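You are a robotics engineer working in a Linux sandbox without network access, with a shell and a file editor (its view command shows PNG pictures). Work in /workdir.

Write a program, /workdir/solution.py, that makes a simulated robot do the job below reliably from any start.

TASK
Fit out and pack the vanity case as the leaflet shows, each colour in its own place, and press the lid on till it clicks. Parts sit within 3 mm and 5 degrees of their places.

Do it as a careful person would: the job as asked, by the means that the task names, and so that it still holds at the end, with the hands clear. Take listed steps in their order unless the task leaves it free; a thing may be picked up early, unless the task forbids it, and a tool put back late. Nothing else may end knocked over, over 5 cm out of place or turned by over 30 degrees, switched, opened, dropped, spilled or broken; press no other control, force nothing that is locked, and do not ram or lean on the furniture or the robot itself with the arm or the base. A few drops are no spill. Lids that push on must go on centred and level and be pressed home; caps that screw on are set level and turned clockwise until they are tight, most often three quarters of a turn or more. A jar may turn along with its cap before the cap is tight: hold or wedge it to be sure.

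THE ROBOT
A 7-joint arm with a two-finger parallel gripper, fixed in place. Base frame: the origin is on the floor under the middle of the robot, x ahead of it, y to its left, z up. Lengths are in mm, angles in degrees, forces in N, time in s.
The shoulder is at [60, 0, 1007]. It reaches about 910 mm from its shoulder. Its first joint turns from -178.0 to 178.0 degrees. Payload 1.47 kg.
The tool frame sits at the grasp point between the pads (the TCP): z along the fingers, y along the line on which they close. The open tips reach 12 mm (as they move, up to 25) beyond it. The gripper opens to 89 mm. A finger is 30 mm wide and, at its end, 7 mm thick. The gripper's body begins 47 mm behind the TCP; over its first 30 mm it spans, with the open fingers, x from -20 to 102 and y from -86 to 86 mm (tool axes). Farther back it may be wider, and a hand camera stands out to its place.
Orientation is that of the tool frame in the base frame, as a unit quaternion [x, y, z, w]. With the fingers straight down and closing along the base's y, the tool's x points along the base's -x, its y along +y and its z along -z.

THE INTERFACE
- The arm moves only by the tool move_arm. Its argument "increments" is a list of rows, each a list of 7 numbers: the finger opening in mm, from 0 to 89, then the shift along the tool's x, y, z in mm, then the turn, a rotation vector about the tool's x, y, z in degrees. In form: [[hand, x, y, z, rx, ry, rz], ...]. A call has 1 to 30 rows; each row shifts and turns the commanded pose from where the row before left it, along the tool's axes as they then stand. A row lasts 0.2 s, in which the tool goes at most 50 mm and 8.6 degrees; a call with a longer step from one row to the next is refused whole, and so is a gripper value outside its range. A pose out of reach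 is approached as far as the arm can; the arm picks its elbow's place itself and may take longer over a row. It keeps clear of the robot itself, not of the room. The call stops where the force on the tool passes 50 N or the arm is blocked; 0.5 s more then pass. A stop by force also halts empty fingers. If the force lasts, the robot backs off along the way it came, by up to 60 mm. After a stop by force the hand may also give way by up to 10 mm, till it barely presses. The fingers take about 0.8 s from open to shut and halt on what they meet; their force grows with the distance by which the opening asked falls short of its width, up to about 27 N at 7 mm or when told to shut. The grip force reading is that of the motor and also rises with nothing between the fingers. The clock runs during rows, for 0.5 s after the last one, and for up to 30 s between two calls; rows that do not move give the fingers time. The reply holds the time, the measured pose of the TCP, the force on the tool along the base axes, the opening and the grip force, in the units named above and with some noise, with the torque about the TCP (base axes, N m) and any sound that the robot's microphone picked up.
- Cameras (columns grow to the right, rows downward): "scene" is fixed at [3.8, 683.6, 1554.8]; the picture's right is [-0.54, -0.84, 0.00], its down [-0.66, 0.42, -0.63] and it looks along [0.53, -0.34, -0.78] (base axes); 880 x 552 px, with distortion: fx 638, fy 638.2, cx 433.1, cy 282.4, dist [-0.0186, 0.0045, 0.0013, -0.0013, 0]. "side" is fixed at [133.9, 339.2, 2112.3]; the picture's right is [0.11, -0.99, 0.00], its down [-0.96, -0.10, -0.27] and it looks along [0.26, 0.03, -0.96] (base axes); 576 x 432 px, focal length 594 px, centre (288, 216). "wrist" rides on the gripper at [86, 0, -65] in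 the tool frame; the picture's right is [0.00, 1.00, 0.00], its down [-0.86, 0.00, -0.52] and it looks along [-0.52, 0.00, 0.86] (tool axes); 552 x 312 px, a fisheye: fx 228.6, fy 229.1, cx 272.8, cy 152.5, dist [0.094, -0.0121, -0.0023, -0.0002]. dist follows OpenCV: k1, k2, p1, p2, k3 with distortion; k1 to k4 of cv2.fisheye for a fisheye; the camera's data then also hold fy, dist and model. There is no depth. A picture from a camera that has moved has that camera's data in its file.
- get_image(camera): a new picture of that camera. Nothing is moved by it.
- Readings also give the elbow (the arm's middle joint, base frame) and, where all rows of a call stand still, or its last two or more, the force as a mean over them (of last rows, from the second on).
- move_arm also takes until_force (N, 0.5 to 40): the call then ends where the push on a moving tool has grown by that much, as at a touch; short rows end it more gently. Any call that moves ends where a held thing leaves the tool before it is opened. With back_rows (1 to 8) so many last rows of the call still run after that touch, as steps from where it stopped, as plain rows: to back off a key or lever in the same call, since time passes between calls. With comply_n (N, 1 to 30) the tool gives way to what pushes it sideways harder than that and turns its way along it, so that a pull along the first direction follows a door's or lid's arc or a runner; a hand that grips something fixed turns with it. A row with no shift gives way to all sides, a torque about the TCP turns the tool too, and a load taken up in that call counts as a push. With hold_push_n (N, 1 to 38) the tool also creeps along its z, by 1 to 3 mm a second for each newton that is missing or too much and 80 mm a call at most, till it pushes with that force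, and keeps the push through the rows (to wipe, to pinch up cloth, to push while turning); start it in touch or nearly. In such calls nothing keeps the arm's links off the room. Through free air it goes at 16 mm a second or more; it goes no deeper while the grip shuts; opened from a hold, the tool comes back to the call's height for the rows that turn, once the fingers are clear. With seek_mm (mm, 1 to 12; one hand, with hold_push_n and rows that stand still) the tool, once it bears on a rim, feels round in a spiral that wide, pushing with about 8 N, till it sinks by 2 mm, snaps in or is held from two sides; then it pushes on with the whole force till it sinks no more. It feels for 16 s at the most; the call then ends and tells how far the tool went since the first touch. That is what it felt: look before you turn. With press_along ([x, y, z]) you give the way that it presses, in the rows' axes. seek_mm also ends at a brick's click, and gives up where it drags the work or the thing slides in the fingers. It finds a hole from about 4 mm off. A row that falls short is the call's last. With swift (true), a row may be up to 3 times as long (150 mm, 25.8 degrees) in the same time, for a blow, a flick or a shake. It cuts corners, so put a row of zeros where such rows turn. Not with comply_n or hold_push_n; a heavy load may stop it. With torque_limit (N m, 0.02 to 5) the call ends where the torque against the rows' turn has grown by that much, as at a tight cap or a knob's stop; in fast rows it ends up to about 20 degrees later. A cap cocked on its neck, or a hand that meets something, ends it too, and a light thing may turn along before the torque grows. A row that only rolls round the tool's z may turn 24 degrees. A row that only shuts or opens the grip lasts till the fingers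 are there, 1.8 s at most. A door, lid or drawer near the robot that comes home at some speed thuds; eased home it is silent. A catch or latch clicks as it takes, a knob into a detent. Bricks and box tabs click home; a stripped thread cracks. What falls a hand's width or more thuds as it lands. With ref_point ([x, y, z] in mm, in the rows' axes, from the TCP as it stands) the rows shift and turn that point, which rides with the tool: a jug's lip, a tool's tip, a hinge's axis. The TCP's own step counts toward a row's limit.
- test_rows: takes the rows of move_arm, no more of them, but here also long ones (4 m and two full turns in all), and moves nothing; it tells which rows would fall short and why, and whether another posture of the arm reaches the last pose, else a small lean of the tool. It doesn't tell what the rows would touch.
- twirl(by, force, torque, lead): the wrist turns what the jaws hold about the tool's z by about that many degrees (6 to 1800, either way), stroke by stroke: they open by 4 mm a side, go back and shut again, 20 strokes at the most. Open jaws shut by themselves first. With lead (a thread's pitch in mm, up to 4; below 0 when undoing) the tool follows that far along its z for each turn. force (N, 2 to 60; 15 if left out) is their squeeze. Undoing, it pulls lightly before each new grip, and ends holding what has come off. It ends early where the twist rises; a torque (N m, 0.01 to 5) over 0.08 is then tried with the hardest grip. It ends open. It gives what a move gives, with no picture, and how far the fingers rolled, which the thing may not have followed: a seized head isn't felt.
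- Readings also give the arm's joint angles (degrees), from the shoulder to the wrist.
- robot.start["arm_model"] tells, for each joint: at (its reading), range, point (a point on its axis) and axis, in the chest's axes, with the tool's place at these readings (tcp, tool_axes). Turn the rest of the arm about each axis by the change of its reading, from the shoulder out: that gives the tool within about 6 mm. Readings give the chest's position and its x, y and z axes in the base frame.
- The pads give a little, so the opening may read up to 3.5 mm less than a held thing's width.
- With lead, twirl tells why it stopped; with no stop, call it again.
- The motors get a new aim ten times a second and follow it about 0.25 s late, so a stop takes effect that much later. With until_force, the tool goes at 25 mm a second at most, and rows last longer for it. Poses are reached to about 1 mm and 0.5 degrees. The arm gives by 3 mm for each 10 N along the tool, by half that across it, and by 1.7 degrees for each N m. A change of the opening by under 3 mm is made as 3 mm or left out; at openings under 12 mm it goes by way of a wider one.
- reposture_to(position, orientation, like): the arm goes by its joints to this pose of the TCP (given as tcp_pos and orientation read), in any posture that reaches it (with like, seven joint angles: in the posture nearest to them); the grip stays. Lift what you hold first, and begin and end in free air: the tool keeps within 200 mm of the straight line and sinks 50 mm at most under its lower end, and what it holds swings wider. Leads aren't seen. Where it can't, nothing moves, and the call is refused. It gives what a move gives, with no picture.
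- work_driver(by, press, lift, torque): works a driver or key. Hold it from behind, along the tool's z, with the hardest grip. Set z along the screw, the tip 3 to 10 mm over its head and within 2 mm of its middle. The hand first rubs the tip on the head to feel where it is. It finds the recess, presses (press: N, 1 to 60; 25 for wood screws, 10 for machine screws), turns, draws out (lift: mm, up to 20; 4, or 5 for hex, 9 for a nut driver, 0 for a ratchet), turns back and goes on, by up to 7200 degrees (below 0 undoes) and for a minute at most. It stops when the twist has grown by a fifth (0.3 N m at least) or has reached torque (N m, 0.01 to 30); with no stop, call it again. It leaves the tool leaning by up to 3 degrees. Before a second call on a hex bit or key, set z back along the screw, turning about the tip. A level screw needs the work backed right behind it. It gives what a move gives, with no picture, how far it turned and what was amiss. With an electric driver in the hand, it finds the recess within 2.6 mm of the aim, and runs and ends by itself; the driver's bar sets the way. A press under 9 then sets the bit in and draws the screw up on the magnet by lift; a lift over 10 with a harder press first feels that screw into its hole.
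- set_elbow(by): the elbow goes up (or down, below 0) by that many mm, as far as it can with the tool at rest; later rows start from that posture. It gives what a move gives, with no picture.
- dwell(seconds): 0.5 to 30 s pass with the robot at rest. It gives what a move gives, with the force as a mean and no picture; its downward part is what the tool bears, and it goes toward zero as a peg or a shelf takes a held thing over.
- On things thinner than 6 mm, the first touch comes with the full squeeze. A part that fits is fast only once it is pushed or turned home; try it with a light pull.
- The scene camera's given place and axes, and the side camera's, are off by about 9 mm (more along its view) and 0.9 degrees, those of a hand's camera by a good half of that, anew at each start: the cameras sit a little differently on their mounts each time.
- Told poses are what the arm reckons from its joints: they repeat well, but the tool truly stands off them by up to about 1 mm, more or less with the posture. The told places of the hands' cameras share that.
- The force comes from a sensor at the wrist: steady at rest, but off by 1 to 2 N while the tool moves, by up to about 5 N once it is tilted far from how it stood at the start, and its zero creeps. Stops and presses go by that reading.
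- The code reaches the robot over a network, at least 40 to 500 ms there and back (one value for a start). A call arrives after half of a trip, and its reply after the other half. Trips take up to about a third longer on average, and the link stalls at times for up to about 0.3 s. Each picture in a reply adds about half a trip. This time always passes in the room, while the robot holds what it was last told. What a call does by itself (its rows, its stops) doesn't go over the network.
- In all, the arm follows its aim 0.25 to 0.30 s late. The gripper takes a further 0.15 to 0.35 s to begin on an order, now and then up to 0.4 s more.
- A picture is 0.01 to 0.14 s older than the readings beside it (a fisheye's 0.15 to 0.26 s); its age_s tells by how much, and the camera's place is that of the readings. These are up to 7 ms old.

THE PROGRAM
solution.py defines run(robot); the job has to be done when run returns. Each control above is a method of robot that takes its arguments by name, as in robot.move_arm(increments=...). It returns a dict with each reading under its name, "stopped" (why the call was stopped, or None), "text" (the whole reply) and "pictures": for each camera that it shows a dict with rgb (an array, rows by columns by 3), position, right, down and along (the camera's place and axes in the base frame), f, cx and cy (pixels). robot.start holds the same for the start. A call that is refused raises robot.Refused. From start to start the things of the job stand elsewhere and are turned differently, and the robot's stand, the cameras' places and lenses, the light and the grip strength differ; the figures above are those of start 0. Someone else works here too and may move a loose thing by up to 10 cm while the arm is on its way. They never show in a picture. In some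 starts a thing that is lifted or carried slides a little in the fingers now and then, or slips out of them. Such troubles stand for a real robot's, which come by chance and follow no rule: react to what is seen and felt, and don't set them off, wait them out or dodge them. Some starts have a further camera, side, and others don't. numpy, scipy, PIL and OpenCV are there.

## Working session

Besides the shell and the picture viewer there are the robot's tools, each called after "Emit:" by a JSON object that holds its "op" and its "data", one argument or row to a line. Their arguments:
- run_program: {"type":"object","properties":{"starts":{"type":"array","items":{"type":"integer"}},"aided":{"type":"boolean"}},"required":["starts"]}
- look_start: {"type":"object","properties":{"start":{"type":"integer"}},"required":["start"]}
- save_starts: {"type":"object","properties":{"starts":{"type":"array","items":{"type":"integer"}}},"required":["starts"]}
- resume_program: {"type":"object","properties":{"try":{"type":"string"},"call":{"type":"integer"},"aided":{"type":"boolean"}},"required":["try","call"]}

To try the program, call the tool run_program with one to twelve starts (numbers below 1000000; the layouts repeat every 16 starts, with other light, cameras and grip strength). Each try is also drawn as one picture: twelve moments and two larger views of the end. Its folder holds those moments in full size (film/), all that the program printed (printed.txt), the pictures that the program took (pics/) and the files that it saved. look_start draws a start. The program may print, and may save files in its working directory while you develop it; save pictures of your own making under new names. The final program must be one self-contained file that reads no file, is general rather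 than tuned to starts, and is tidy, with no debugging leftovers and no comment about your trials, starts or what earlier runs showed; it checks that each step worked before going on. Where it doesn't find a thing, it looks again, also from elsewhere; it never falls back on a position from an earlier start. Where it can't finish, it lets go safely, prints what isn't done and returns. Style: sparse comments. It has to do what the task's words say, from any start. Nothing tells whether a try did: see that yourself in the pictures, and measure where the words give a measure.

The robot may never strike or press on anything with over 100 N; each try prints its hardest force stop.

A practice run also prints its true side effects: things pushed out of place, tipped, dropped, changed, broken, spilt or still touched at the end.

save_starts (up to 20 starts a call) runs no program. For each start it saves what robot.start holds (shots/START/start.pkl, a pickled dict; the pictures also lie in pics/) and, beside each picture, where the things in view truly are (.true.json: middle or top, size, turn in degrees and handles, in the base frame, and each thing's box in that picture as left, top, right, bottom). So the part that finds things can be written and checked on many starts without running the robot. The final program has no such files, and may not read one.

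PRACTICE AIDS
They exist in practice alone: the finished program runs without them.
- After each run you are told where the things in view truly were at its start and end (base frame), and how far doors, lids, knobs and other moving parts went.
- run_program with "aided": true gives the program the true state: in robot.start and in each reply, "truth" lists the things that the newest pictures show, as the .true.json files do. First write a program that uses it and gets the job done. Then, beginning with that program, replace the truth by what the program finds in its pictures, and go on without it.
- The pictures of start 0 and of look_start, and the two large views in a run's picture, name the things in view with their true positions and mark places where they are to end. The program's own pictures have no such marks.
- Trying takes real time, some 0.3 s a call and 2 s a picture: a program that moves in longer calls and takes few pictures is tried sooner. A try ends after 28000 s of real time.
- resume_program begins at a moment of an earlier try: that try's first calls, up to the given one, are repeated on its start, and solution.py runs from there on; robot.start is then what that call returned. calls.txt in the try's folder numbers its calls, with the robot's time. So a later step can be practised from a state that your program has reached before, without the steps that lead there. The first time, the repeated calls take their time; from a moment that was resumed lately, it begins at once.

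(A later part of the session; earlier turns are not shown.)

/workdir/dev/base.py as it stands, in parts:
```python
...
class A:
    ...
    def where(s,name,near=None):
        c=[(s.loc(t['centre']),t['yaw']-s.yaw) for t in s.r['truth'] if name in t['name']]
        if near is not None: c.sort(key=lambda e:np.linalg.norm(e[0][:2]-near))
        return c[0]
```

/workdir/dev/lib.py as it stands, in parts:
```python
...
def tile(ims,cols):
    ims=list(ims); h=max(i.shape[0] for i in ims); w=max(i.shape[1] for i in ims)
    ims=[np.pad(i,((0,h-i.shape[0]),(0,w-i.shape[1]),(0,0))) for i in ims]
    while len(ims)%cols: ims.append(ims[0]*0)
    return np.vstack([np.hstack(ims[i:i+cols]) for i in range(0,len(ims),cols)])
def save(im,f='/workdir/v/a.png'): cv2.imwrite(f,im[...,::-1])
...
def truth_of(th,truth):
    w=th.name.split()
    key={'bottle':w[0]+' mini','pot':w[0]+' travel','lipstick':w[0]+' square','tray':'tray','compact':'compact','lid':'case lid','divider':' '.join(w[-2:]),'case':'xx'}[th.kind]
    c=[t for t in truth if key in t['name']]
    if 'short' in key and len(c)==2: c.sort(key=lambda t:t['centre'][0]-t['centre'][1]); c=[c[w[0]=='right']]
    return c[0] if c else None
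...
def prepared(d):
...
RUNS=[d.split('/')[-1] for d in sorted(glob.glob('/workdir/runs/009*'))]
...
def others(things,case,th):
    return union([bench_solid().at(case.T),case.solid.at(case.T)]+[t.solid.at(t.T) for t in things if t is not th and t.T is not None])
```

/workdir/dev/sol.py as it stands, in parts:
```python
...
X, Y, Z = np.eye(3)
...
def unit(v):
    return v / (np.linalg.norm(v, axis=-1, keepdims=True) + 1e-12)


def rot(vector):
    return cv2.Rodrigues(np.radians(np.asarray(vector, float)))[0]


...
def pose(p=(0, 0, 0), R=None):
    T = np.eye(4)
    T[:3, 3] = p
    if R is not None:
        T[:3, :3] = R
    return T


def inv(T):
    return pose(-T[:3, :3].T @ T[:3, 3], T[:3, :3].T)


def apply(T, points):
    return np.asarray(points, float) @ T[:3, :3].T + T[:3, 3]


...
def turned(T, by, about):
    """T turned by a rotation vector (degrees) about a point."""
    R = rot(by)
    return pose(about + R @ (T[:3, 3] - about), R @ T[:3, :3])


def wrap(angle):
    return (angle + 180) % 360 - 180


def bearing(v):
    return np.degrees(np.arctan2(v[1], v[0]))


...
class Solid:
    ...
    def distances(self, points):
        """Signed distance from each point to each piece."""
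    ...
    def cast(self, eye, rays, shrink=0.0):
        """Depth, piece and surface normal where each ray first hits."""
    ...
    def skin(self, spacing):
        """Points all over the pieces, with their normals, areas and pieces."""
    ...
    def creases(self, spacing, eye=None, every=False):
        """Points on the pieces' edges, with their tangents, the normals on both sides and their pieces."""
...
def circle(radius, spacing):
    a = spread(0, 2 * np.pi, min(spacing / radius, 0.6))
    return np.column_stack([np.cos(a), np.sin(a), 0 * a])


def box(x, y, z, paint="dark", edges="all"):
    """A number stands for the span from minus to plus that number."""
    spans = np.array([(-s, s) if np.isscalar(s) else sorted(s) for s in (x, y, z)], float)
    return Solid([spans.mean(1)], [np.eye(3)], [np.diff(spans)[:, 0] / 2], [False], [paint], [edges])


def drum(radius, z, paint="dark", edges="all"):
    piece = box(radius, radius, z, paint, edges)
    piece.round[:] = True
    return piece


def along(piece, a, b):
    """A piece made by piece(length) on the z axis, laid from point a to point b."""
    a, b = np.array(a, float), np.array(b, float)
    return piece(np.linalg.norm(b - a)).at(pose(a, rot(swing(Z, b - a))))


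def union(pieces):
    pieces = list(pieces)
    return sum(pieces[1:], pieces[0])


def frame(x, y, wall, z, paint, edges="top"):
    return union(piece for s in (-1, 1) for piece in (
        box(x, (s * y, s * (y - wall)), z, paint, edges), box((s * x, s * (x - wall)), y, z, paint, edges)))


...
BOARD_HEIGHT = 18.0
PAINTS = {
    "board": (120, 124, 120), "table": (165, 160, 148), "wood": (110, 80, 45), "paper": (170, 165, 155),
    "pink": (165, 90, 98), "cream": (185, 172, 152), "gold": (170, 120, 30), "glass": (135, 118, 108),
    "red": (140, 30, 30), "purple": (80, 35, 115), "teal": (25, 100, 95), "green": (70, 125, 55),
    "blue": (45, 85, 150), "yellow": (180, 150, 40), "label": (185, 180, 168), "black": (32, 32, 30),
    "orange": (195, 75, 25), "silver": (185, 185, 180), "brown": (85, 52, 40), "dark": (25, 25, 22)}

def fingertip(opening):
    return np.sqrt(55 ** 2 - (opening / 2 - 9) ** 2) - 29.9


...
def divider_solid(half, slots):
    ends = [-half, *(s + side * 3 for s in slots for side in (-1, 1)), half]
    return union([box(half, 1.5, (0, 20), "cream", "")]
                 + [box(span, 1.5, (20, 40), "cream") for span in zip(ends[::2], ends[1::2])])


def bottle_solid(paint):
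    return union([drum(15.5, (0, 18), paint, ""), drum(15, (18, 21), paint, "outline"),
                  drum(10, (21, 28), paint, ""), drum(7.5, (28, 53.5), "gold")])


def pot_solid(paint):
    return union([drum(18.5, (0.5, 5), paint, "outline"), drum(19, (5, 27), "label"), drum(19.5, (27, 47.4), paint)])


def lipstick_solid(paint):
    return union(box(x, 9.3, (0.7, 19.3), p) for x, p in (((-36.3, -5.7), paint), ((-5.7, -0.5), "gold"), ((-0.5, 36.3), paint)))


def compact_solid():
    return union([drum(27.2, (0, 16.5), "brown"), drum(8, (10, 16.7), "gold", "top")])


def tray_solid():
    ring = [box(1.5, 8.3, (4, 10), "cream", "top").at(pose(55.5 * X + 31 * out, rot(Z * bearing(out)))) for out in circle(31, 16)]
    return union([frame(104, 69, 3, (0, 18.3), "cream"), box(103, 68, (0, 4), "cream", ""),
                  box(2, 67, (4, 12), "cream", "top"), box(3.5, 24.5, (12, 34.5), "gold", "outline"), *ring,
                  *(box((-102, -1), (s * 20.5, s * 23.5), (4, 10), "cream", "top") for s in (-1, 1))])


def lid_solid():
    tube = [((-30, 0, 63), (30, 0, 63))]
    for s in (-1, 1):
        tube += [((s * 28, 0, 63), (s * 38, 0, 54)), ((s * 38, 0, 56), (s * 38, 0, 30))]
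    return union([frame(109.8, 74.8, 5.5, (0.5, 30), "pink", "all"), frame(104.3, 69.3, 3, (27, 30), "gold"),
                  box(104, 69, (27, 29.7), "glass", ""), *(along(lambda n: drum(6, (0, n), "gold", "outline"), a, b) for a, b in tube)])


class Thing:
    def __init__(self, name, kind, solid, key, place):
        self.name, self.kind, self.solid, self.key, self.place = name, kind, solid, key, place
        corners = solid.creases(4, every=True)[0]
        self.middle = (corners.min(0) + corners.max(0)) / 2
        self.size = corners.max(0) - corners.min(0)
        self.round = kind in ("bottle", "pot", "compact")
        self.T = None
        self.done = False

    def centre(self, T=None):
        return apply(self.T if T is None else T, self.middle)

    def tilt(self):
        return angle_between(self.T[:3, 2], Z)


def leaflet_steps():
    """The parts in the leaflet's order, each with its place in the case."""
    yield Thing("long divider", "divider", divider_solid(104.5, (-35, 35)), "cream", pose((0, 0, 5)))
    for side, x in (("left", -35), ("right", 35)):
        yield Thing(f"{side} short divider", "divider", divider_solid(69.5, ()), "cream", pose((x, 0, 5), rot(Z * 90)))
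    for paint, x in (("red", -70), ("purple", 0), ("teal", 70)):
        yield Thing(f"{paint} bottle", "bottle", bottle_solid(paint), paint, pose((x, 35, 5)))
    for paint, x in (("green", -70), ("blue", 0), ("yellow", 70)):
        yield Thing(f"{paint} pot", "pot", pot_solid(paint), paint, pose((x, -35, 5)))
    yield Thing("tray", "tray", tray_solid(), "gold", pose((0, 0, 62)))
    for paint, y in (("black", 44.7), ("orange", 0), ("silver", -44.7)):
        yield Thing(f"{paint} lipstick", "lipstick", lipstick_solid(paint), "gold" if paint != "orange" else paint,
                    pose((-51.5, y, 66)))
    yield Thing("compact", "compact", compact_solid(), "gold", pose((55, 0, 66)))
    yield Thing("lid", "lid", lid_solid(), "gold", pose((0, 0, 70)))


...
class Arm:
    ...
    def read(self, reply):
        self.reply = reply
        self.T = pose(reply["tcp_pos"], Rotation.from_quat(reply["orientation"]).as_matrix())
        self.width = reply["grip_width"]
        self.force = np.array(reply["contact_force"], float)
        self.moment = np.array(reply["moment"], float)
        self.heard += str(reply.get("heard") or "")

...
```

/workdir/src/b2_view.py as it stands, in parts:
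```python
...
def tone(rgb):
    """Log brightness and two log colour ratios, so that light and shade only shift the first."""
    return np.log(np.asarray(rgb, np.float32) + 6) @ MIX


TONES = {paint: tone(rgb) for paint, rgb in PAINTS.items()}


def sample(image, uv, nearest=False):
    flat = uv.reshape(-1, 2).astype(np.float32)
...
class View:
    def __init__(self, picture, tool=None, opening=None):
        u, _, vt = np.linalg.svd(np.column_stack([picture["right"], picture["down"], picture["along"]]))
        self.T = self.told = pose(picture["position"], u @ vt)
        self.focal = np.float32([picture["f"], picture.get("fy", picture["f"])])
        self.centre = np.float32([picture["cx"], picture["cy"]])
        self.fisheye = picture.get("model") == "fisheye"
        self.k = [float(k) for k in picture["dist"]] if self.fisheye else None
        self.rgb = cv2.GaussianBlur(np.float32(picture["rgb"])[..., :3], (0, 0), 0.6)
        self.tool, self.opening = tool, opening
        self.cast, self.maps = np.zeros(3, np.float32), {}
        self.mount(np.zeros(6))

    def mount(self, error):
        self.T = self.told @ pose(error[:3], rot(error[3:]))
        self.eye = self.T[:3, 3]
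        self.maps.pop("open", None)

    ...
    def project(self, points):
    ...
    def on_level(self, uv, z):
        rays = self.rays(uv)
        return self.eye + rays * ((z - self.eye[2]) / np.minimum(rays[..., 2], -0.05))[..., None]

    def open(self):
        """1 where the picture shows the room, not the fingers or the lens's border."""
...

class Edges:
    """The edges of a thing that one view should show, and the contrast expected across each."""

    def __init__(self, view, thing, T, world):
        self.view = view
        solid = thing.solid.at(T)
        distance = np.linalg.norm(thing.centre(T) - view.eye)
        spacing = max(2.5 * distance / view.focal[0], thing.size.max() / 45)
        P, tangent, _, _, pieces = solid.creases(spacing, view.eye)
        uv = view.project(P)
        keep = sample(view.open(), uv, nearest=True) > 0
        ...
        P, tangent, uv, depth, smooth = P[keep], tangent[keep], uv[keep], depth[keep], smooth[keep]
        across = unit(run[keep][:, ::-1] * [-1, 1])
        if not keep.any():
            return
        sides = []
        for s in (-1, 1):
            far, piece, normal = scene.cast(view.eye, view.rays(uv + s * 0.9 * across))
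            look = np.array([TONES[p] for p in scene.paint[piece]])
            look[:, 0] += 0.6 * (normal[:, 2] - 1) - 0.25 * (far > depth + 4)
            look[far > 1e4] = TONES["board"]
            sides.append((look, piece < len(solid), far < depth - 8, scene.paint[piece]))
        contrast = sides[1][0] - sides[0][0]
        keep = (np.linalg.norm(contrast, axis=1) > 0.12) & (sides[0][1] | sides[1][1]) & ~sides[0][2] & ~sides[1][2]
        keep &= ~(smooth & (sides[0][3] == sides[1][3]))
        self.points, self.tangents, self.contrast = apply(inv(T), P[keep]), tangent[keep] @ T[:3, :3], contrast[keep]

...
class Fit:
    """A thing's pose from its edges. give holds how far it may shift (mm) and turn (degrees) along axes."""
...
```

```bash
cd /workdir; export OMP_NUM_THREADS=1; python3 - <<'E'
s=open('src/b1_models.py').read()
a=s.index('PAINTS = {'); b=s.index('def fingertip')
s=s[:a]+'''# Log brightness, red against green, and yellow against blue, all against the grey board.
TONES = {paint: np.float32(values) for paint, values in {
    "board": (0, 0, 0), "table": (0.25, 0.04, 0.04), "wood": (-0.45, 0.27, 0.4), "paper": (0.3, 0.06, 0.06),
    "pink": (0, 0.52, 0.11), "cream": (0.25, 0.08, 0.09), "gold": (0, 0.3, 0.8), "glass": (0.09, 0.1, 0.06),
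    "red": (-0.55, 0.9, 0.4), "purple": (-0.6, 0.4, -0.38), "teal": (-0.5, -0.58, -0.24), "green": (-0.1, -0.35, 0.3),
    "blue": (-0.25, -0.35, -0.52), "yellow": (0.1, 0.21, 0.97), "label": (0.2, 0.05, 0.09), "black": (-0.95, 0.02, 0.01),
    "orange": (-0.05, 0.8, 0.87), "silver": (0.35, 0.02, 0.02), "brown": (-0.4, 0.38, 0.28), "dark": (-1.4, 0, 0)}.items()}
PALE = ("cream", "glass", "label", "silver")


'''+s[b:]
s=s.replace('''    tube = [((-30, 0, 63), (30, 0, 63))]
    for s in (-1, 1):
        tube += [((s * 28, 0, 63), (s * 38, 0, 54)), ((s * 38, 0, 56), (s * 38, 0, 30))]
    return union([frame(109.8, 74.8, 5.5, (0.5, 30), "pink", "all"), frame(104.3, 69.3, 3, (27, 30), "gold"),
                  box(104, 69, (27, 29.7), "glass", ""), *(along(lambda n: drum(6, (0, n), "gold", "outline"), a, b) for a, b in tube)])
''','''    tube = [((-29, 0, 62), (29, 0, 62))]
    for s in (-1, 1):
        tube += [((s * 27, 0, 62), (s * 38.7, 0, 54)), ((s * 38.7, 0, 56), (s * 38.7, 0, 30))]
    return union([frame(109.8, 74.8, 5.5, (0.5, 30.4), "pink", "all"), frame(104.3, 69.3, 4.5, (27, 30.8), "gold"),
                  box(104, 69, (27, 30), "glass", ""), *(along(lambda n: drum(5.7, (0, n), "gold", "outline"), a, b) for a, b in tube)])
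''')
a=s.index('class Thing'); b=s.index('    def centre')
s=s[:a]+'''class Thing:
    def __init__(self, name, kind, solid, keys, place):
        self.name, self.kind, self.solid, self.keys, self.place = name, kind, solid, keys, place
        self.corners = solid.creases(5, every=True)[0]
        self.middle = (self.corners.min(0) + self.corners.max(0)) / 2
        self.size = self.corners.max(0) - self.corners.min(0)
        self.round = kind in ("bottle", "pot", "compact")
        self.T = None
        self.done = False

'''+s[b:]
a=s.index('def leaflet_steps')
s=s[:a]+'''def leaflet_steps():
    """The parts in the leaflet's order, each with its place in the case."""
    yield Thing("long divider", "divider", divider_solid(104.5, (-35, 35)), ["cream"], pose((0, 0, 5)))
    for side, x in (("left", -35), ("right", 35)):
        yield Thing(f"{side} short divider", "divider", divider_solid(69.5, ()), ["cream"], pose((x, 0, 5), rot(Z * 90)))
    for paint, x in (("red", -70), ("purple", 0), ("teal", 70)):
        yield Thing(f"{paint} bottle", "bottle", bottle_solid(paint), [paint], pose((x, 35, 5)))
    for paint, x in (("green", -70), ("blue", 0), ("yellow", 70)):
        yield Thing(f"{paint} pot", "pot", pot_solid(paint), [paint], pose((x, -35, 5)))
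    yield Thing("tray", "tray", tray_solid(), ["gold"], pose((0, 0, 62)))
    for paint, keys, y in (("silver", ["gold"], -44.7), ("orange", ["orange"], 0), ("black", ["gold", "black"], 44.7)):
        yield Thing(f"{paint} lipstick", "lipstick", lipstick_solid(paint), keys, pose((-51.5, y, 66)))
    yield Thing("compact", "compact", compact_solid(), ["gold", "brown"], pose((55.3, 0, 66)))
    yield Thing("lid", "lid", lid_solid(), ["gold"], pose((0, 0, 70)))
'''
open('src/b1_models.py','w').write(s)
s=open('src/b2_view.py').read()
s=s.replace('''

TONES = {paint: tone(rgb) for paint, rgb in PAINTS.items()}
''','')
s=s.replace("look[:, 0] += 0.6 * (normal[:, 2] - 1)","look[:, 0] += 0.5 * (normal[:, 2] - 1)")
s=s.replace('''        self.cast, self.maps = np.zeros(3, np.float32), {}
        self.mount(np.zeros(6))
''','''        self.maps = {}
        self.mount(np.zeros(6))
        self.balance()

    def balance(self, cast=None):
        """Takes the camera's colour cast (if not given, the picture's own) and its brightness out of the tones."""
        tones = tone(self.rgb)
        values = tones[::3, ::3][self.open()[::3, ::3] > 0]
        self.cast = np.median(values[:, 1:], axis=0) if cast is None else cast
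        grey = values[np.linalg.norm(values[:, 1:] - self.cast, axis=1) < 0.12]
        self.tones = tones - np.float32([np.median((grey if len(grey) > 300 else values)[:, 0]), *self.cast])
        self.maps = {"open": self.open()}
''')
s=s.replace('''

class Edges:''','''
    def likeness(self, paint):
        """0 to 1 for each pixel: how well it matches a paint in some light."""
        if paint not in self.maps:
            light, colour = TONES[paint][0], TONES[paint][1:]
            strength = np.linalg.norm(colour)
            share = np.clip(self.tones[..., 1:] @ colour / strength ** 2, 0.65, 1.5)
            off = ((self.tones[..., 1:] - share[..., None] * colour) ** 2).sum(2) / (0.05 + 0.09 * strength) ** 2
            low, high = (-0.45, 2) if paint in PALE else (-2, 0.3) if paint == "black" else (-0.95, 0.7)
            level = self.tones[..., 0] - light
            self.maps[paint] = np.exp(-0.5 * (off + ((level - np.clip(level, low, high)) / 0.15) ** 2)).astype(np.float32)
        return self.maps[paint]

    def grain(self):
        """Edge strength times the cosine and sine of twice the edge's angle."""
        if "grain" not in self.maps:
            gx, gy = (cv2.Sobel(self.tones, cv2.CV_32F, k, 1 - k) / 8 for k in (1, 0))
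            xx, yy, xy = (gx * gx).sum(2), (gy * gy).sum(2), (gx * gy).sum(2)
            field = np.dstack([xx - yy, 2 * xy]) / (xx + yy + 0.003)[..., None]
            self.maps["grain"] = cv2.GaussianBlur(field, (0, 0), 0.9)
        return self.maps["grain"]

    def shows(self, point):
        return bool(sample(self.open(), self.project(point[None]), nearest=True)[0])


class Edges:''')
open('src/b2_view.py','w').write(s)
E
cat > src/b3_search.py <<'E'


def best_views(views, point, count):
    """The views that show a point from nearest and most nearly above."""
    def cost(view):
        d = view.eye - point
        return np.linalg.norm(d) + np.hypot(d[0], d[1]) * 0.5
    return sorted((view for view in views if view.shows(point)), key=cost)[:count]


def floor_under(world, points):
    """Height of the world's top under each point."""
    return np.array([p[2] + 300 - world.cast(p + 300 * Z, -Z[None])[0][0] for p in points])


class Search:
    """Finds a thing anywhere in some views: poses are drawn at patches of its colours, scored and bred."""

    def __init__(self, thing, views, world, bench):
        self.thing, self.views, self.world, self.bench = thing, views, world, bench
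        self.random = np.random.default_rng(len(views))
        solid = thing.solid
        P, N, area, piece = solid.skin(np.clip(thing.size.max() / 25, 3, 6))
        bare = solid.distances(P + 0.4 * N).min(1) > 0.1
        self.paints = sorted(set(solid.paint))
        self.skins = []
        for paint in self.paints:
            which = np.flatnonzero(bare & (solid.paint[piece] == paint))
            which = self.random.permutation(which)[:70]
            self.skins.append((np.float32(P[which]), np.float32(N[which]), np.float32(area[which])))
        P, tangent, a, b, _ = solid.creases(4)
        which = self.random.permutation(np.flatnonzero(solid.distances(P + 0.5 * (a + b)).min(1) > 0.2))[:130]
        self.creases = [np.float32(column[which]) for column in (P, tangent, a, b)]

    def score(self, R, p, views):
        """How well colours and edges agree, for poses with axes R and origins p."""
        turn, p = np.float32(R.transpose(0, 2, 1)), np.float32(p)[:, None]
        shares = np.array([0.4 if paint in PALE else 1.0 for paint in self.paints])
        total = np.zeros(len(p))
        for view in views:
            eye = (np.float32(view.eye) - p) @ np.float32(R)
            for paint, share, (P, N, area) in zip(self.paints, shares / shares.sum(), self.skins):
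                uv = view.project(P @ turn + p)
                weight = np.maximum((unit(eye - P) * N).sum(2), 0) * area * sample(view.open(), uv, nearest=True)
                total += share * (weight * sample(view.likeness(paint), uv)).sum(1) / (weight.sum(1) + 0.04 * area.sum())
            P, tangent, a, b = self.creases
            uv = view.project(P @ turn + p)
            run = unit(view.project((P + tangent) @ turn + p) - uv)
            weight = (np.maximum(((eye - P) * a).sum(2), ((eye - P) * b).sum(2)) > 0) * sample(view.open(), uv, nearest=True)
            grain = sample(view.grain(), uv)
            match = grain[..., 0] * (run[..., 1] ** 2 - run[..., 0] ** 2) - 2 * grain[..., 1] * run[..., 0] * run[..., 1]
            total += (2.0 if shares.max() < 1 else 1.3) * (weight * match).sum(1) / (weight.sum(1) + 10)
        return total / max(len(views), 1)

    def patches(self):
        """Groups of rays through patches of the thing's colours that nothing known accounts for."""
        groups, level = [], self.bench[2, 3] + self.thing.size[2] * 0.7
        for view, paint in itertools.product(self.views, self.thing.keys):
            mask = np.uint8(view.likeness(paint) > 0.4) & view.open()
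            if paint in PALE:
                mask &= cv2.morphologyEx(view.tones[..., 0], cv2.MORPH_TOPHAT, np.ones((9, 9))) > 0.2
            count, labels, stats, middles = cv2.connectedComponentsWithStats(mask)
            points = view.on_level(middles[1:], level)
            local = apply(inv(self.bench), points)
            distance = np.linalg.norm(points - view.eye, axis=1)
            area = stats[1:, 4] * (distance / view.focal[0]) ** 2
            for k in np.flatnonzero((area > 25) & (area < 2.5 * np.prod(np.sort(self.thing.size)[1:])) & (stats[1:, 4] > 5)
                                    & (np.abs(local[:, 0]) < 560) & (np.abs(local[:, 1] + 50) < 270)):
                pixels = np.argwhere(labels == k + 1)[:, ::-1]
                rays = view.rays(pixels[self.random.integers(len(pixels), size=30)])
                _, piece, _ = self.world.cast(view.eye, rays, -1.5)
                known = self.world.paint[piece]
                rays = rays[~np.isin(known, (paint, "paper", "yellow" if paint == "gold" else paint))]
                if len(rays) < 12:
                    continue
                group = next((g for g in groups if np.linalg.norm(g[0] - points[k]) < 30), None)
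                if group is None:
                    group = (points[k], [])
                    groups.append(group)
                group[1].append((view, paint, rays))
        return sorted(groups, key=lambda group: -len(group[1]))[:24]

    def resting(self, count):
        """Ways in which the thing might lie."""
        kind, random = self.thing.kind, self.random
        heading = random.uniform(-180, 180, count)
        over = np.zeros(count)
        if kind in ("bottle", "pot"):
            over = 90.0 * (random.random(count) < 0.6)
        if kind == "divider":
            astray = random.random(count) < 0.4
            heading = np.where(astray, heading, bearing(self.bench[:3, 0]) + 90.0 * (random.random(count) < 0.2))
            over = 90.0 * (astray & (random.random(count) < 0.7))
        limit = {"lipstick": 18, "compact": 20, "lid": 5, "tray": 4}.get(kind, 0)
        lean = random.normal(0, 1, (count, 3)) * [1, 1, 0] * limit * (random.random((count, 1)) < 0.4)
        return (Rotation.from_rotvec(lean, degrees=True)
                * Rotation.from_euler("ZX", np.column_stack([heading, over]), degrees=True)).as_matrix()

    def draw(self, point, sources, count):
        R = self.resting(count)
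        ground = floor_under(self.world, point + np.vstack([np.zeros((3, 3)), 22 * circle(22, 25)]))
        ground = np.clip(ground, self.bench[2, 3] - BOARD_HEIGHT, self.bench[2, 3] + 90)
        height = self.random.choice(ground, count) - (R[:, 2] @ self.thing.corners[::3].T).min(1)
        p = np.zeros((count, 3))
        for k, (view, paint, rays) in enumerate(sources):
            part = slice(k, None, len(sources))
            P, N, _ = self.skins[self.paints.index(paint)]
            facing = R[part, 2] @ N.T + self.random.random((len(R[part]), len(N)))
            anchor = np.einsum("kij,kj->ki", R[part], P[facing.argmax(1)])
            ray = rays[self.random.integers(len(rays), size=len(anchor))]
            p[part] = view.eye + ray * ((height[part] + anchor[:, 2] - view.eye[2]) / ray[:, 2])[:, None] - anchor
        return R, p

    def breed(self, R, p, score, views, rounds=(1, 0.7, 0.5, 0.3), count=120):
        thing = self.thing
        turn = np.degrees(7 / thing.size.max())
        for scale in rounds:
            elite = np.argsort(-score)[:12]
            parent = self.random.choice(elite, count)
            spin = Rotation.from_rotvec(self.random.normal(0, turn * scale, (count, 3)), degrees=True).as_matrix() @ R[parent]
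            moved = p[parent] + (R[parent] - spin) @ thing.middle + self.random.normal(0, 2.5 * scale, (count, 3))
            R, p = np.concatenate([R[elite], spin]), np.concatenate([p[elite], moved])
            score = np.concatenate([score[elite], self.score(spin, moved, views)])
        return pose(p[score.argmax()], R[score.argmax()])

    def rate(self, T, views):
        """The fit that starts at T, with a merit from both its edges and its colours."""
        fit = Fit(self.thing, T, views, self.world, give=(20, 20, 20, 10, 10, 10), reaches=(2.5, 1.5, 1, 1))
        fit.merit = fit.quality + self.score(fit.T[None, :3, :3], fit.T[None, :3, 3], views)[0] / 2
        return fit

    def better_way_round(self, fit, views):
        thing = self.thing
        if thing.kind not in ("lipstick", "tray", "pot"):
            return fit
        axis = fit.T[:3, 2] if thing.kind == "tray" else np.cross(fit.T[:3, 2 if thing.round else 0], [0.01, 0, 1])
        other = self.rate(turned(fit.T, 180 * unit(axis), thing.centre(fit.T)), views)
        return max(fit, other, key=lambda f: f.merit)

    def run(self, effort=1):
        starts = []
        for point, sources in self.patches():
            views = best_views(self.views, point, 3)
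            R, p = self.draw(point, sources, effort * (500 if self.thing.size.max() > 100 else 250))
            score = self.score(R, p, views[:2])
            starts.append((score.max(), R, p, score, views))
        fits = []
        for _, R, p, score, views in sorted(starts, key=lambda s: -s[0])[:3 * effort]:
            elite = np.argsort(-score)[:40]
            T = self.breed(R[elite], p[elite], self.score(R[elite], p[elite], views), views)
            views = best_views(self.views, self.thing.centre(T), 3)
            fits.append((self.rate(T, views), views))
        if not fits:
            return None
        return self.better_way_round(*max(fits, key=lambda f: f[0].merit))
E
cat > dev/t6.py <<'E'
from lib import *
import sol
for d in [RUNS[int(k)] for k in sys.argv[1].split(',')]:
    log,V,case=prepared(d); V=V[:10]; cast=np.median([v.cast for v in V],0)
    for v in V: v.balance(cast)
    things=list(leaflet_steps()); ims=[]; print(d,cast); t0=time.time()
    for kind in ('pot','bottle','lid','tray','divider','compact','lipstick'):
        for th in [t for t in things if t.kind==kind][::(-1 if kind=='lipstick' else 1)]:
            t=time.time(); f=Search(th,V,others(things,case,th),case.T).run(); tr=truth_of(th,log[0]['truth'])
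            if f is None: print('  ',th.name,'NONE'); continue
            th.T=f.T; err=th.centre()-tr['centre']; yaw=wrap(bearing(f.T[:3,0])-tr['yaw'])
            bad=np.linalg.norm(err)>4.5 or f.merit<.8 or (th.kind in('tray','lipstick') and abs(yaw)>6)
            if bad or len(sys.argv)>2: print('  ',th.name,err.round(1),'yaw',round(yaw),'tilt',round(th.tilt()),tr.get('tilt'),'q',round(f.quality,2),'m',round(f.merit,2),round(time.time()-t,1),'BAD' if bad else '')
            ims.append(draw(f.edges[0],f.T,250,1.4,th.name))
    print('  time',round(time.time()-t0,1))
save(tile(ims,5))
E
python3 dev/t6.py 3 v
```

```text
009_start20 [0.05 0.12]
   green pot [ 1.8 -0.3  0.3] yaw 52 tilt 1 0 q 0.69 m 1.22 0.6 
   blue pot [ 1.  -0.7  0.1] yaw 2 tilt 92 88 q 0.84 m 1.54 0.5 
   yellow pot [ 1.7 -0.7  0.1] yaw 169 tilt 1 0 q 0.69 m 1.41 0.9 
   red bottle [ 1.5 -0.9 -0.6] yaw 115 tilt 1 0 q 0.83 m 1.44 0.8 
   purple bottle [ 1.6 -1.4 -0.3] yaw 144 tilt 1 0 q 0.83 m 1.38 0.3 
   teal bottle [ 1.4 -0.8 -0.6] yaw -22 tilt 1 0 q 0.87 m 1.44 0.2 
   lid [ 1.2 -0.9 -0.4] yaw 0 tilt 0 0 q 0.74 m 1.29 2.4 
   tray [ 1.2 -0.9  0.4] yaw 0 tilt 0 0 q 0.76 m 1.42 1.9 
   long divider [ -6.2 -49.5   0.2] yaw 0 tilt 1 0 q 0.72 m 1.34 1.2 BAD
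   left short divider [ 1.6 -0.8  0.5] yaw 0 tilt 0 0 q 0.87 m 1.55 1.7 
   right short divider [-28.5  90.    0.8] yaw -180 tilt 9 0 q 0.81 m 1.47 1.4 BAD
   compact [ 2.  -0.9 -0.8] yaw 90 tilt 29 28 q 0.73 m 1.41 0.9 
   black lipstick [ 1.4 -0.5 -0.2] yaw 0 tilt 4 0 q 0.67 m 1.23 1.1 
   orange lipstick [ 1.6 -0.9  1. ] yaw 0 tilt 1 0 q 0.75 m 1.35 0.8 
   silver lipstick [ 1.  -0.2 -0.1] yaw 0 tilt 1 0 q 0.82 m 1.39 1.1 
  time 15.7
```

```bash
cd /workdir && ls -la . src dev && wc -l src/*.py && cat src/a_geom.py
```

```text
.:
total 60
drwxr-xr-x  9 agent agent 4096 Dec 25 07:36 .
drwxr-xr-x 22 root  root  4096 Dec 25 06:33 ..
-rw-r--r--  1 agent agent  258 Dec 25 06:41 crop.py
drwxr-xr-x  2 agent agent 4096 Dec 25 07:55 dev
-rw-r--r--  1 agent agent 1137 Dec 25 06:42 leaf.py
-rw-r--r--  1 agent agent  587 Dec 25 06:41 mont.py
drwxr-xr-x  2 agent agent 4096 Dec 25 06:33 pics
drwxr-xr-x 21 agent agent 4096 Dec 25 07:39 runs
drwxr-xr-x 18 agent agent 4096 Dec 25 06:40 shots
-rw-r--r--  1 agent agent 7664 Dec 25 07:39 solution.py
drwxr-xr-x  2 agent agent 4096 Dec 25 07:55 src
drwxr-xr-x  3 agent agent 4096 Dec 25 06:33 start0
-rw-r--r--  1 agent agent  813 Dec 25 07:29 t1.py
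drwxr-xr-x  2 agent agent 4096 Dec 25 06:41 v

dev:
total 144
drwxr-xr-x 2 agent agent  4096 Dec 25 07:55 .
drwxr-xr-x 9 agent agent  4096 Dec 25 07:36 ..
-rw-r--r-- 1 agent agent  2510 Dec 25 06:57 ba1.py
-rw-r--r-- 1 agent agent  3335 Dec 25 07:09 base.py
-rw-r--r-- 1 agent agent  2612 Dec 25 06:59 cam.py
-rw-r--r-- 1 agent agent  1690 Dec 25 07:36 collect.py
-rw-r--r-- 1 agent agent  1384 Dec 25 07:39 hull.py
-rw-r--r-- 1 agent agent  3204 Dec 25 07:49 lib.py
-rw-r--r-- 1 agent agent   850 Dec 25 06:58 r1.py
-rw-r--r-- 1 agent agent   530 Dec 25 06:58 r2.py
-rw-r--r-- 1 agent agent   863 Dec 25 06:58 r3.py
-rw-r--r-- 1 agent agent   654 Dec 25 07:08 r4.py
-rw-r--r-- 1 agent agent   955 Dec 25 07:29 r5.py
-rw-r--r-- 1 agent agent   839 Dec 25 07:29 r6.py
-rw-r--r-- 1 agent agent   401 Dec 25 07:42 r7.py
-rw-r--r-- 1 agent agent  1249 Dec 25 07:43 r8.py
-rw-r--r-- 1 agent agent  1282 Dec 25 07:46 r9.py
-rw-r--r-- 1 agent agent 42657 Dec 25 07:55 sol.py
-rw-r--r-- 1 agent agent   469 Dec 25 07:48 t1.py
-rw-r--r-- 1 agent agent   901 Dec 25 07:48 t2.py
-rw-r--r-- 1 agent agent   628 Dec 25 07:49 t3.py
-rw-r--r-- 1 agent agent   689 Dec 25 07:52 t4.py
-rw-r--r-- 1 agent agent  1322 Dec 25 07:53 t5.py
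-rw-r--r-- 1 agent agent  1142 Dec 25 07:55 t6.py
-rw-r--r-- 1 agent agent  3694 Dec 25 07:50 tune.py
-rw-r--r-- 1 agent agent   248 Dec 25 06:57 x004.npy

src:
total 64
drwxr-xr-x 2 agent agent  4096 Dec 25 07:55 .
drwxr-xr-x 9 agent agent  4096 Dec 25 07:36 ..
-rw-r--r-- 1 agent agent  8790 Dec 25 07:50 a_geom.py
-rw-r--r-- 1 agent agent  6671 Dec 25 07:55 b1_models.py
-rw-r--r-- 1 agent agent 13904 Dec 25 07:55 b2_view.py
-rw-r--r-- 1 agent agent  8907 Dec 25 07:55 b3_search.py
-rw-r--r-- 1 agent agent  4385 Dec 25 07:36 c_arm.py
  221 src/a_geom.py
  127 src/b1_models.py
  261 src/b2_view.py
  155 src/b3_search.py
   98 src/c_arm.py
  862 total
"""Fits out and packs the vanity case as its leaflet shows, then presses the lid home."""
import itertools

import cv2
import numpy as np
from scipy.spatial.transform import Rotation

X, Y, Z = np.eye(3)


class Trouble(Exception):
    """A step that did not work."""


# ---------------------------------------------------------------- geometry

def unit(v):
    return v / (np.linalg.norm(v, axis=-1, keepdims=True) + 1e-12)


def rot(vector):
    return cv2.Rodrigues(np.radians(np.asarray(vector, float)))[0]


def rotvec(R):
    return Rotation.from_matrix(R[:3, :3]).as_rotvec(degrees=True)


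def pose(p=(0, 0, 0), R=None):
    T = np.eye(4)
    T[:3, 3] = p
    if R is not None:
        T[:3, :3] = R
    return T


def inv(T):
    return pose(-T[:3, :3].T @ T[:3, 3], T[:3, :3].T)


def apply(T, points):
    return np.asarray(points, float) @ T[:3, :3].T + T[:3, 3]


def shifted(T, by):
    return pose(T[:3, 3] + by, T[:3, :3])


def turned(T, by, about):
    """T turned by a rotation vector (degrees) about a point."""
    R = rot(by)
    return pose(about + R @ (T[:3, 3] - about), R @ T[:3, :3])


def wrap(angle):
    return (angle + 180) % 360 - 180


def bearing(v):
    return np.degrees(np.arctan2(v[1], v[0]))


def angle_between(a, b):
    return np.degrees(np.arccos(np.clip(unit(a) @ unit(b), -1, 1)))


def swing(a, b):
    """The least rotation vector that takes direction a to b."""
    axis = np.cross(a, b)
    if np.linalg.norm(axis) < 1e-9:
        axis = np.cross(a, X if abs(a[0]) < 0.9 else Y)
    return unit(axis) * angle_between(a, b)


def downward(heading, pitch=0.0, roll=0.0):
    """Tool axes with x toward heading; pitch points the fingers toward the camera's side."""
    return rot(Z * heading) @ rot(X * 180) @ rot(Y * pitch) @ rot(X * roll)


def heading_and_lean(R):
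    lean = swing(-Z, R[:3, 2])
    return bearing(rot(-lean) @ R[:3, 0]), lean


class Solid:
    """Painted boxes and cylinders (about their own z)."""
    FIELDS = ("middle", "axes", "half", "round", "paint", "edges")

    def __init__(self, *columns):
        self.middle, self.axes, self.half, self.round, self.paint, self.edges = map(np.asarray, columns)

    def __add__(self, other):
        return Solid(*(np.concatenate([getattr(self, f), getattr(other, f)]) for f in self.FIELDS))

    def __getitem__(self, which):
        return Solid(*(getattr(self, f)[which] for f in self.FIELDS))

    def __len__(self):
        return len(self.half)

    def at(self, T):
        return Solid(apply(T, self.middle), T[:3, :3] @ self.axes, self.half, self.round, self.paint, self.edges)

    def distances(self, points):
        """Signed distance from each point to each piece."""
        flat = self.axes.transpose(1, 0, 2).reshape(3, -1).astype(np.float32)
        offset = np.einsum("mi,mij->mj", self.middle, self.axes).astype(np.float32)
        q = np.abs((points.astype(np.float32) @ flat).reshape(len(points), -1, 3) - offset)
        q[:, self.round, 0] = np.hypot(q[:, self.round, 0], q[:, self.round, 1])
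        q[:, self.round, 1] = -1e3
        q -= self.half.astype(np.float32)
        inside = np.minimum(np.maximum(np.maximum(q[..., 0], q[..., 1]), q[..., 2]), 0)
        np.maximum(q, 0, out=q)
        return np.sqrt(np.einsum("nmi,nmi->nm", q, q)) + inside

    def near(self, points, margin):
        middle = (points.min(0) + points.max(0)) / 2
        return self[self.distances(middle[None])[0] < np.linalg.norm(points - middle, axis=1).max() + margin]

    def cast(self, eye, rays, shrink=0.0):
        """Depth, piece and surface normal where each ray first hits."""
        o = np.einsum("mi,mij->mj", eye - self.middle, self.axes)
        d = (rays @ self.axes.transpose(1, 0, 2).reshape(3, -1)).reshape(len(rays), -1, 3) + 1e-12
        half = np.maximum(self.half - shrink, 0.01)
        middle, spread = -o / d, np.abs(half / d)
        r = self.round
        a = d[:, r, 0] ** 2 + d[:, r, 1] ** 2
        b = (d[:, r, 0] * o[r, 0] + d[:, r, 1] * o[r, 1]) / a
        square = b * b - (o[r, 0] ** 2 + o[r, 1] ** 2 - half[r, 0] ** 2) / a
        middle[:, r, :2] = -b[..., None]
        spread[:, r, :2] = (np.sign(square) * np.sqrt(np.abs(square)))[..., None]
        enter = middle - spread
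        depth = enter.max(2)
        depth[(depth > (middle + spread).min(2)) | (depth < 0)] = 1e5
        piece, rows = depth.argmin(1), np.arange(len(rays))
        depth, face = depth[rows, piece], enter[rows, piece].argmax(1)
        hit = o[piece] + depth[:, None] * d[rows, piece]
        normal = np.where((r[piece] & (face < 2))[:, None], hit * [1, 1, 0], hit * np.eye(3)[face])
        return depth, piece, np.einsum("nij,nj->ni", self.axes[piece], unit(normal))

    def skin(self, spacing):
        """Points all over the pieces, with their normals, areas and pieces."""
        found = []
        for k, half in enumerate(self.half):
            ticks = [spread(-h, h, spacing) for h in half]
            for axis, sign in itertools.product(range(3), (-1, 1)):
                if axis == 2 or not self.round[k]:
                    P = np.array(list(itertools.product(*(t if i != axis else [sign * half[i]] for i, t in enumerate(ticks)))))
                    area = 4 * half.prod() / half[axis] / len(P)
                    P = P[np.hypot(P[:, 0], P[:, 1]) < half[0]] if self.round[k] else P
                    found.append((k, P, 0 * P + sign * np.eye(3)[axis], area))
            if self.round[k]:
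                out = circle(half[0], spacing)
                P = np.concatenate([out * half[0] + z * Z for z in ticks[2]])
                found.append((k, P, np.tile(out, (len(ticks[2]), 1)), 4 * np.pi * half[0] * half[2] / len(P)))
        return [np.concatenate(column) for column in zip(*(
            (self.middle[k] + P @ self.axes[k].T, N @ self.axes[k].T, np.full(len(P), area), np.full(len(P), k))
            for k, P, N, area in found))]

    def creases(self, spacing, eye=None, every=False):
        """Points on the pieces' edges, with their tangents, the normals on both sides and their pieces."""
        found = []
        for k, half in enumerate(self.half):
            lines = []
            if self.round[k]:
                out = circle(half[0], spacing)
                lines += [(out * half[0] + s * half[2] * Z, np.cross(Z, out), out, s * Z) for s in (-1, 1)]
                if eye is not None:
                    e = (eye - self.middle[k]) @ self.axes[k]
                    across = np.degrees(np.arccos(min(1.0, half[0] / np.hypot(e[0], e[1]))))
                    for side in (-1, 1):
                        n = rot(Z * (bearing(e) + side * across))[:, 0]
                        lines.append((n * half[0] + spread(-half[2], half[2], spacing)[:, None] * Z, Z, n, n))
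            else:
                for axis, s, t in itertools.product(range(3), (-1, 1), (-1, 1)):
                    along, a, b = np.roll(np.eye(3), -axis, axis=0)
                    lines.append(((s * a + t * b) * half + spread(-half[axis], half[axis], spacing)[:, None] * along,
                                  along, s * a, t * b))
            for P, *vectors in lines:
                if every or self.edges[k] in ("all", "outline") or (self.edges[k] == "top" and P[:, 2].min() > half[2] - 1e-6):
                    found.append([self.middle[k] + P @ self.axes[k].T, *((0 * P + v) @ self.axes[k].T for v in vectors),
                                  np.full(len(P), k)])
        return [np.concatenate(column) for column in zip(*found)]


def spread(low, high, spacing):
    count = max(1, int(round((high - low) / spacing)))
    return low + (np.arange(count) + 0.5) * (high - low) / count


def circle(radius, spacing):
    a = spread(0, 2 * np.pi, min(spacing / radius, 0.6))
    return np.column_stack([np.cos(a), np.sin(a), 0 * a])


def box(x, y, z, paint="dark", edges="all"):
    """A number stands for the span from minus to plus that number."""
    spans = np.array([(-s, s) if np.isscalar(s) else sorted(s) for s in (x, y, z)], float)
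    return Solid([spans.mean(1)], [np.eye(3)], [np.diff(spans)[:, 0] / 2], [False], [paint], [edges])


def drum(radius, z, paint="dark", edges="all"):
    piece = box(radius, radius, z, paint, edges)
    piece.round[:] = True
    return piece


def along(piece, a, b):
    """A piece made by piece(length) on the z axis, laid from point a to point b."""
    a, b = np.array(a, float), np.array(b, float)
    return piece(np.linalg.norm(b - a)).at(pose(a, rot(swing(Z, b - a))))


def union(pieces):
    pieces = list(pieces)
    return sum(pieces[1:], pieces[0])


def frame(x, y, wall, z, paint, edges="top"):
    return union(piece for s in (-1, 1) for piece in (
        box(x, (s * y, s * (y - wall)), z, paint, edges), box((s * x, s * (x - wall)), y, z, paint, edges)))
```

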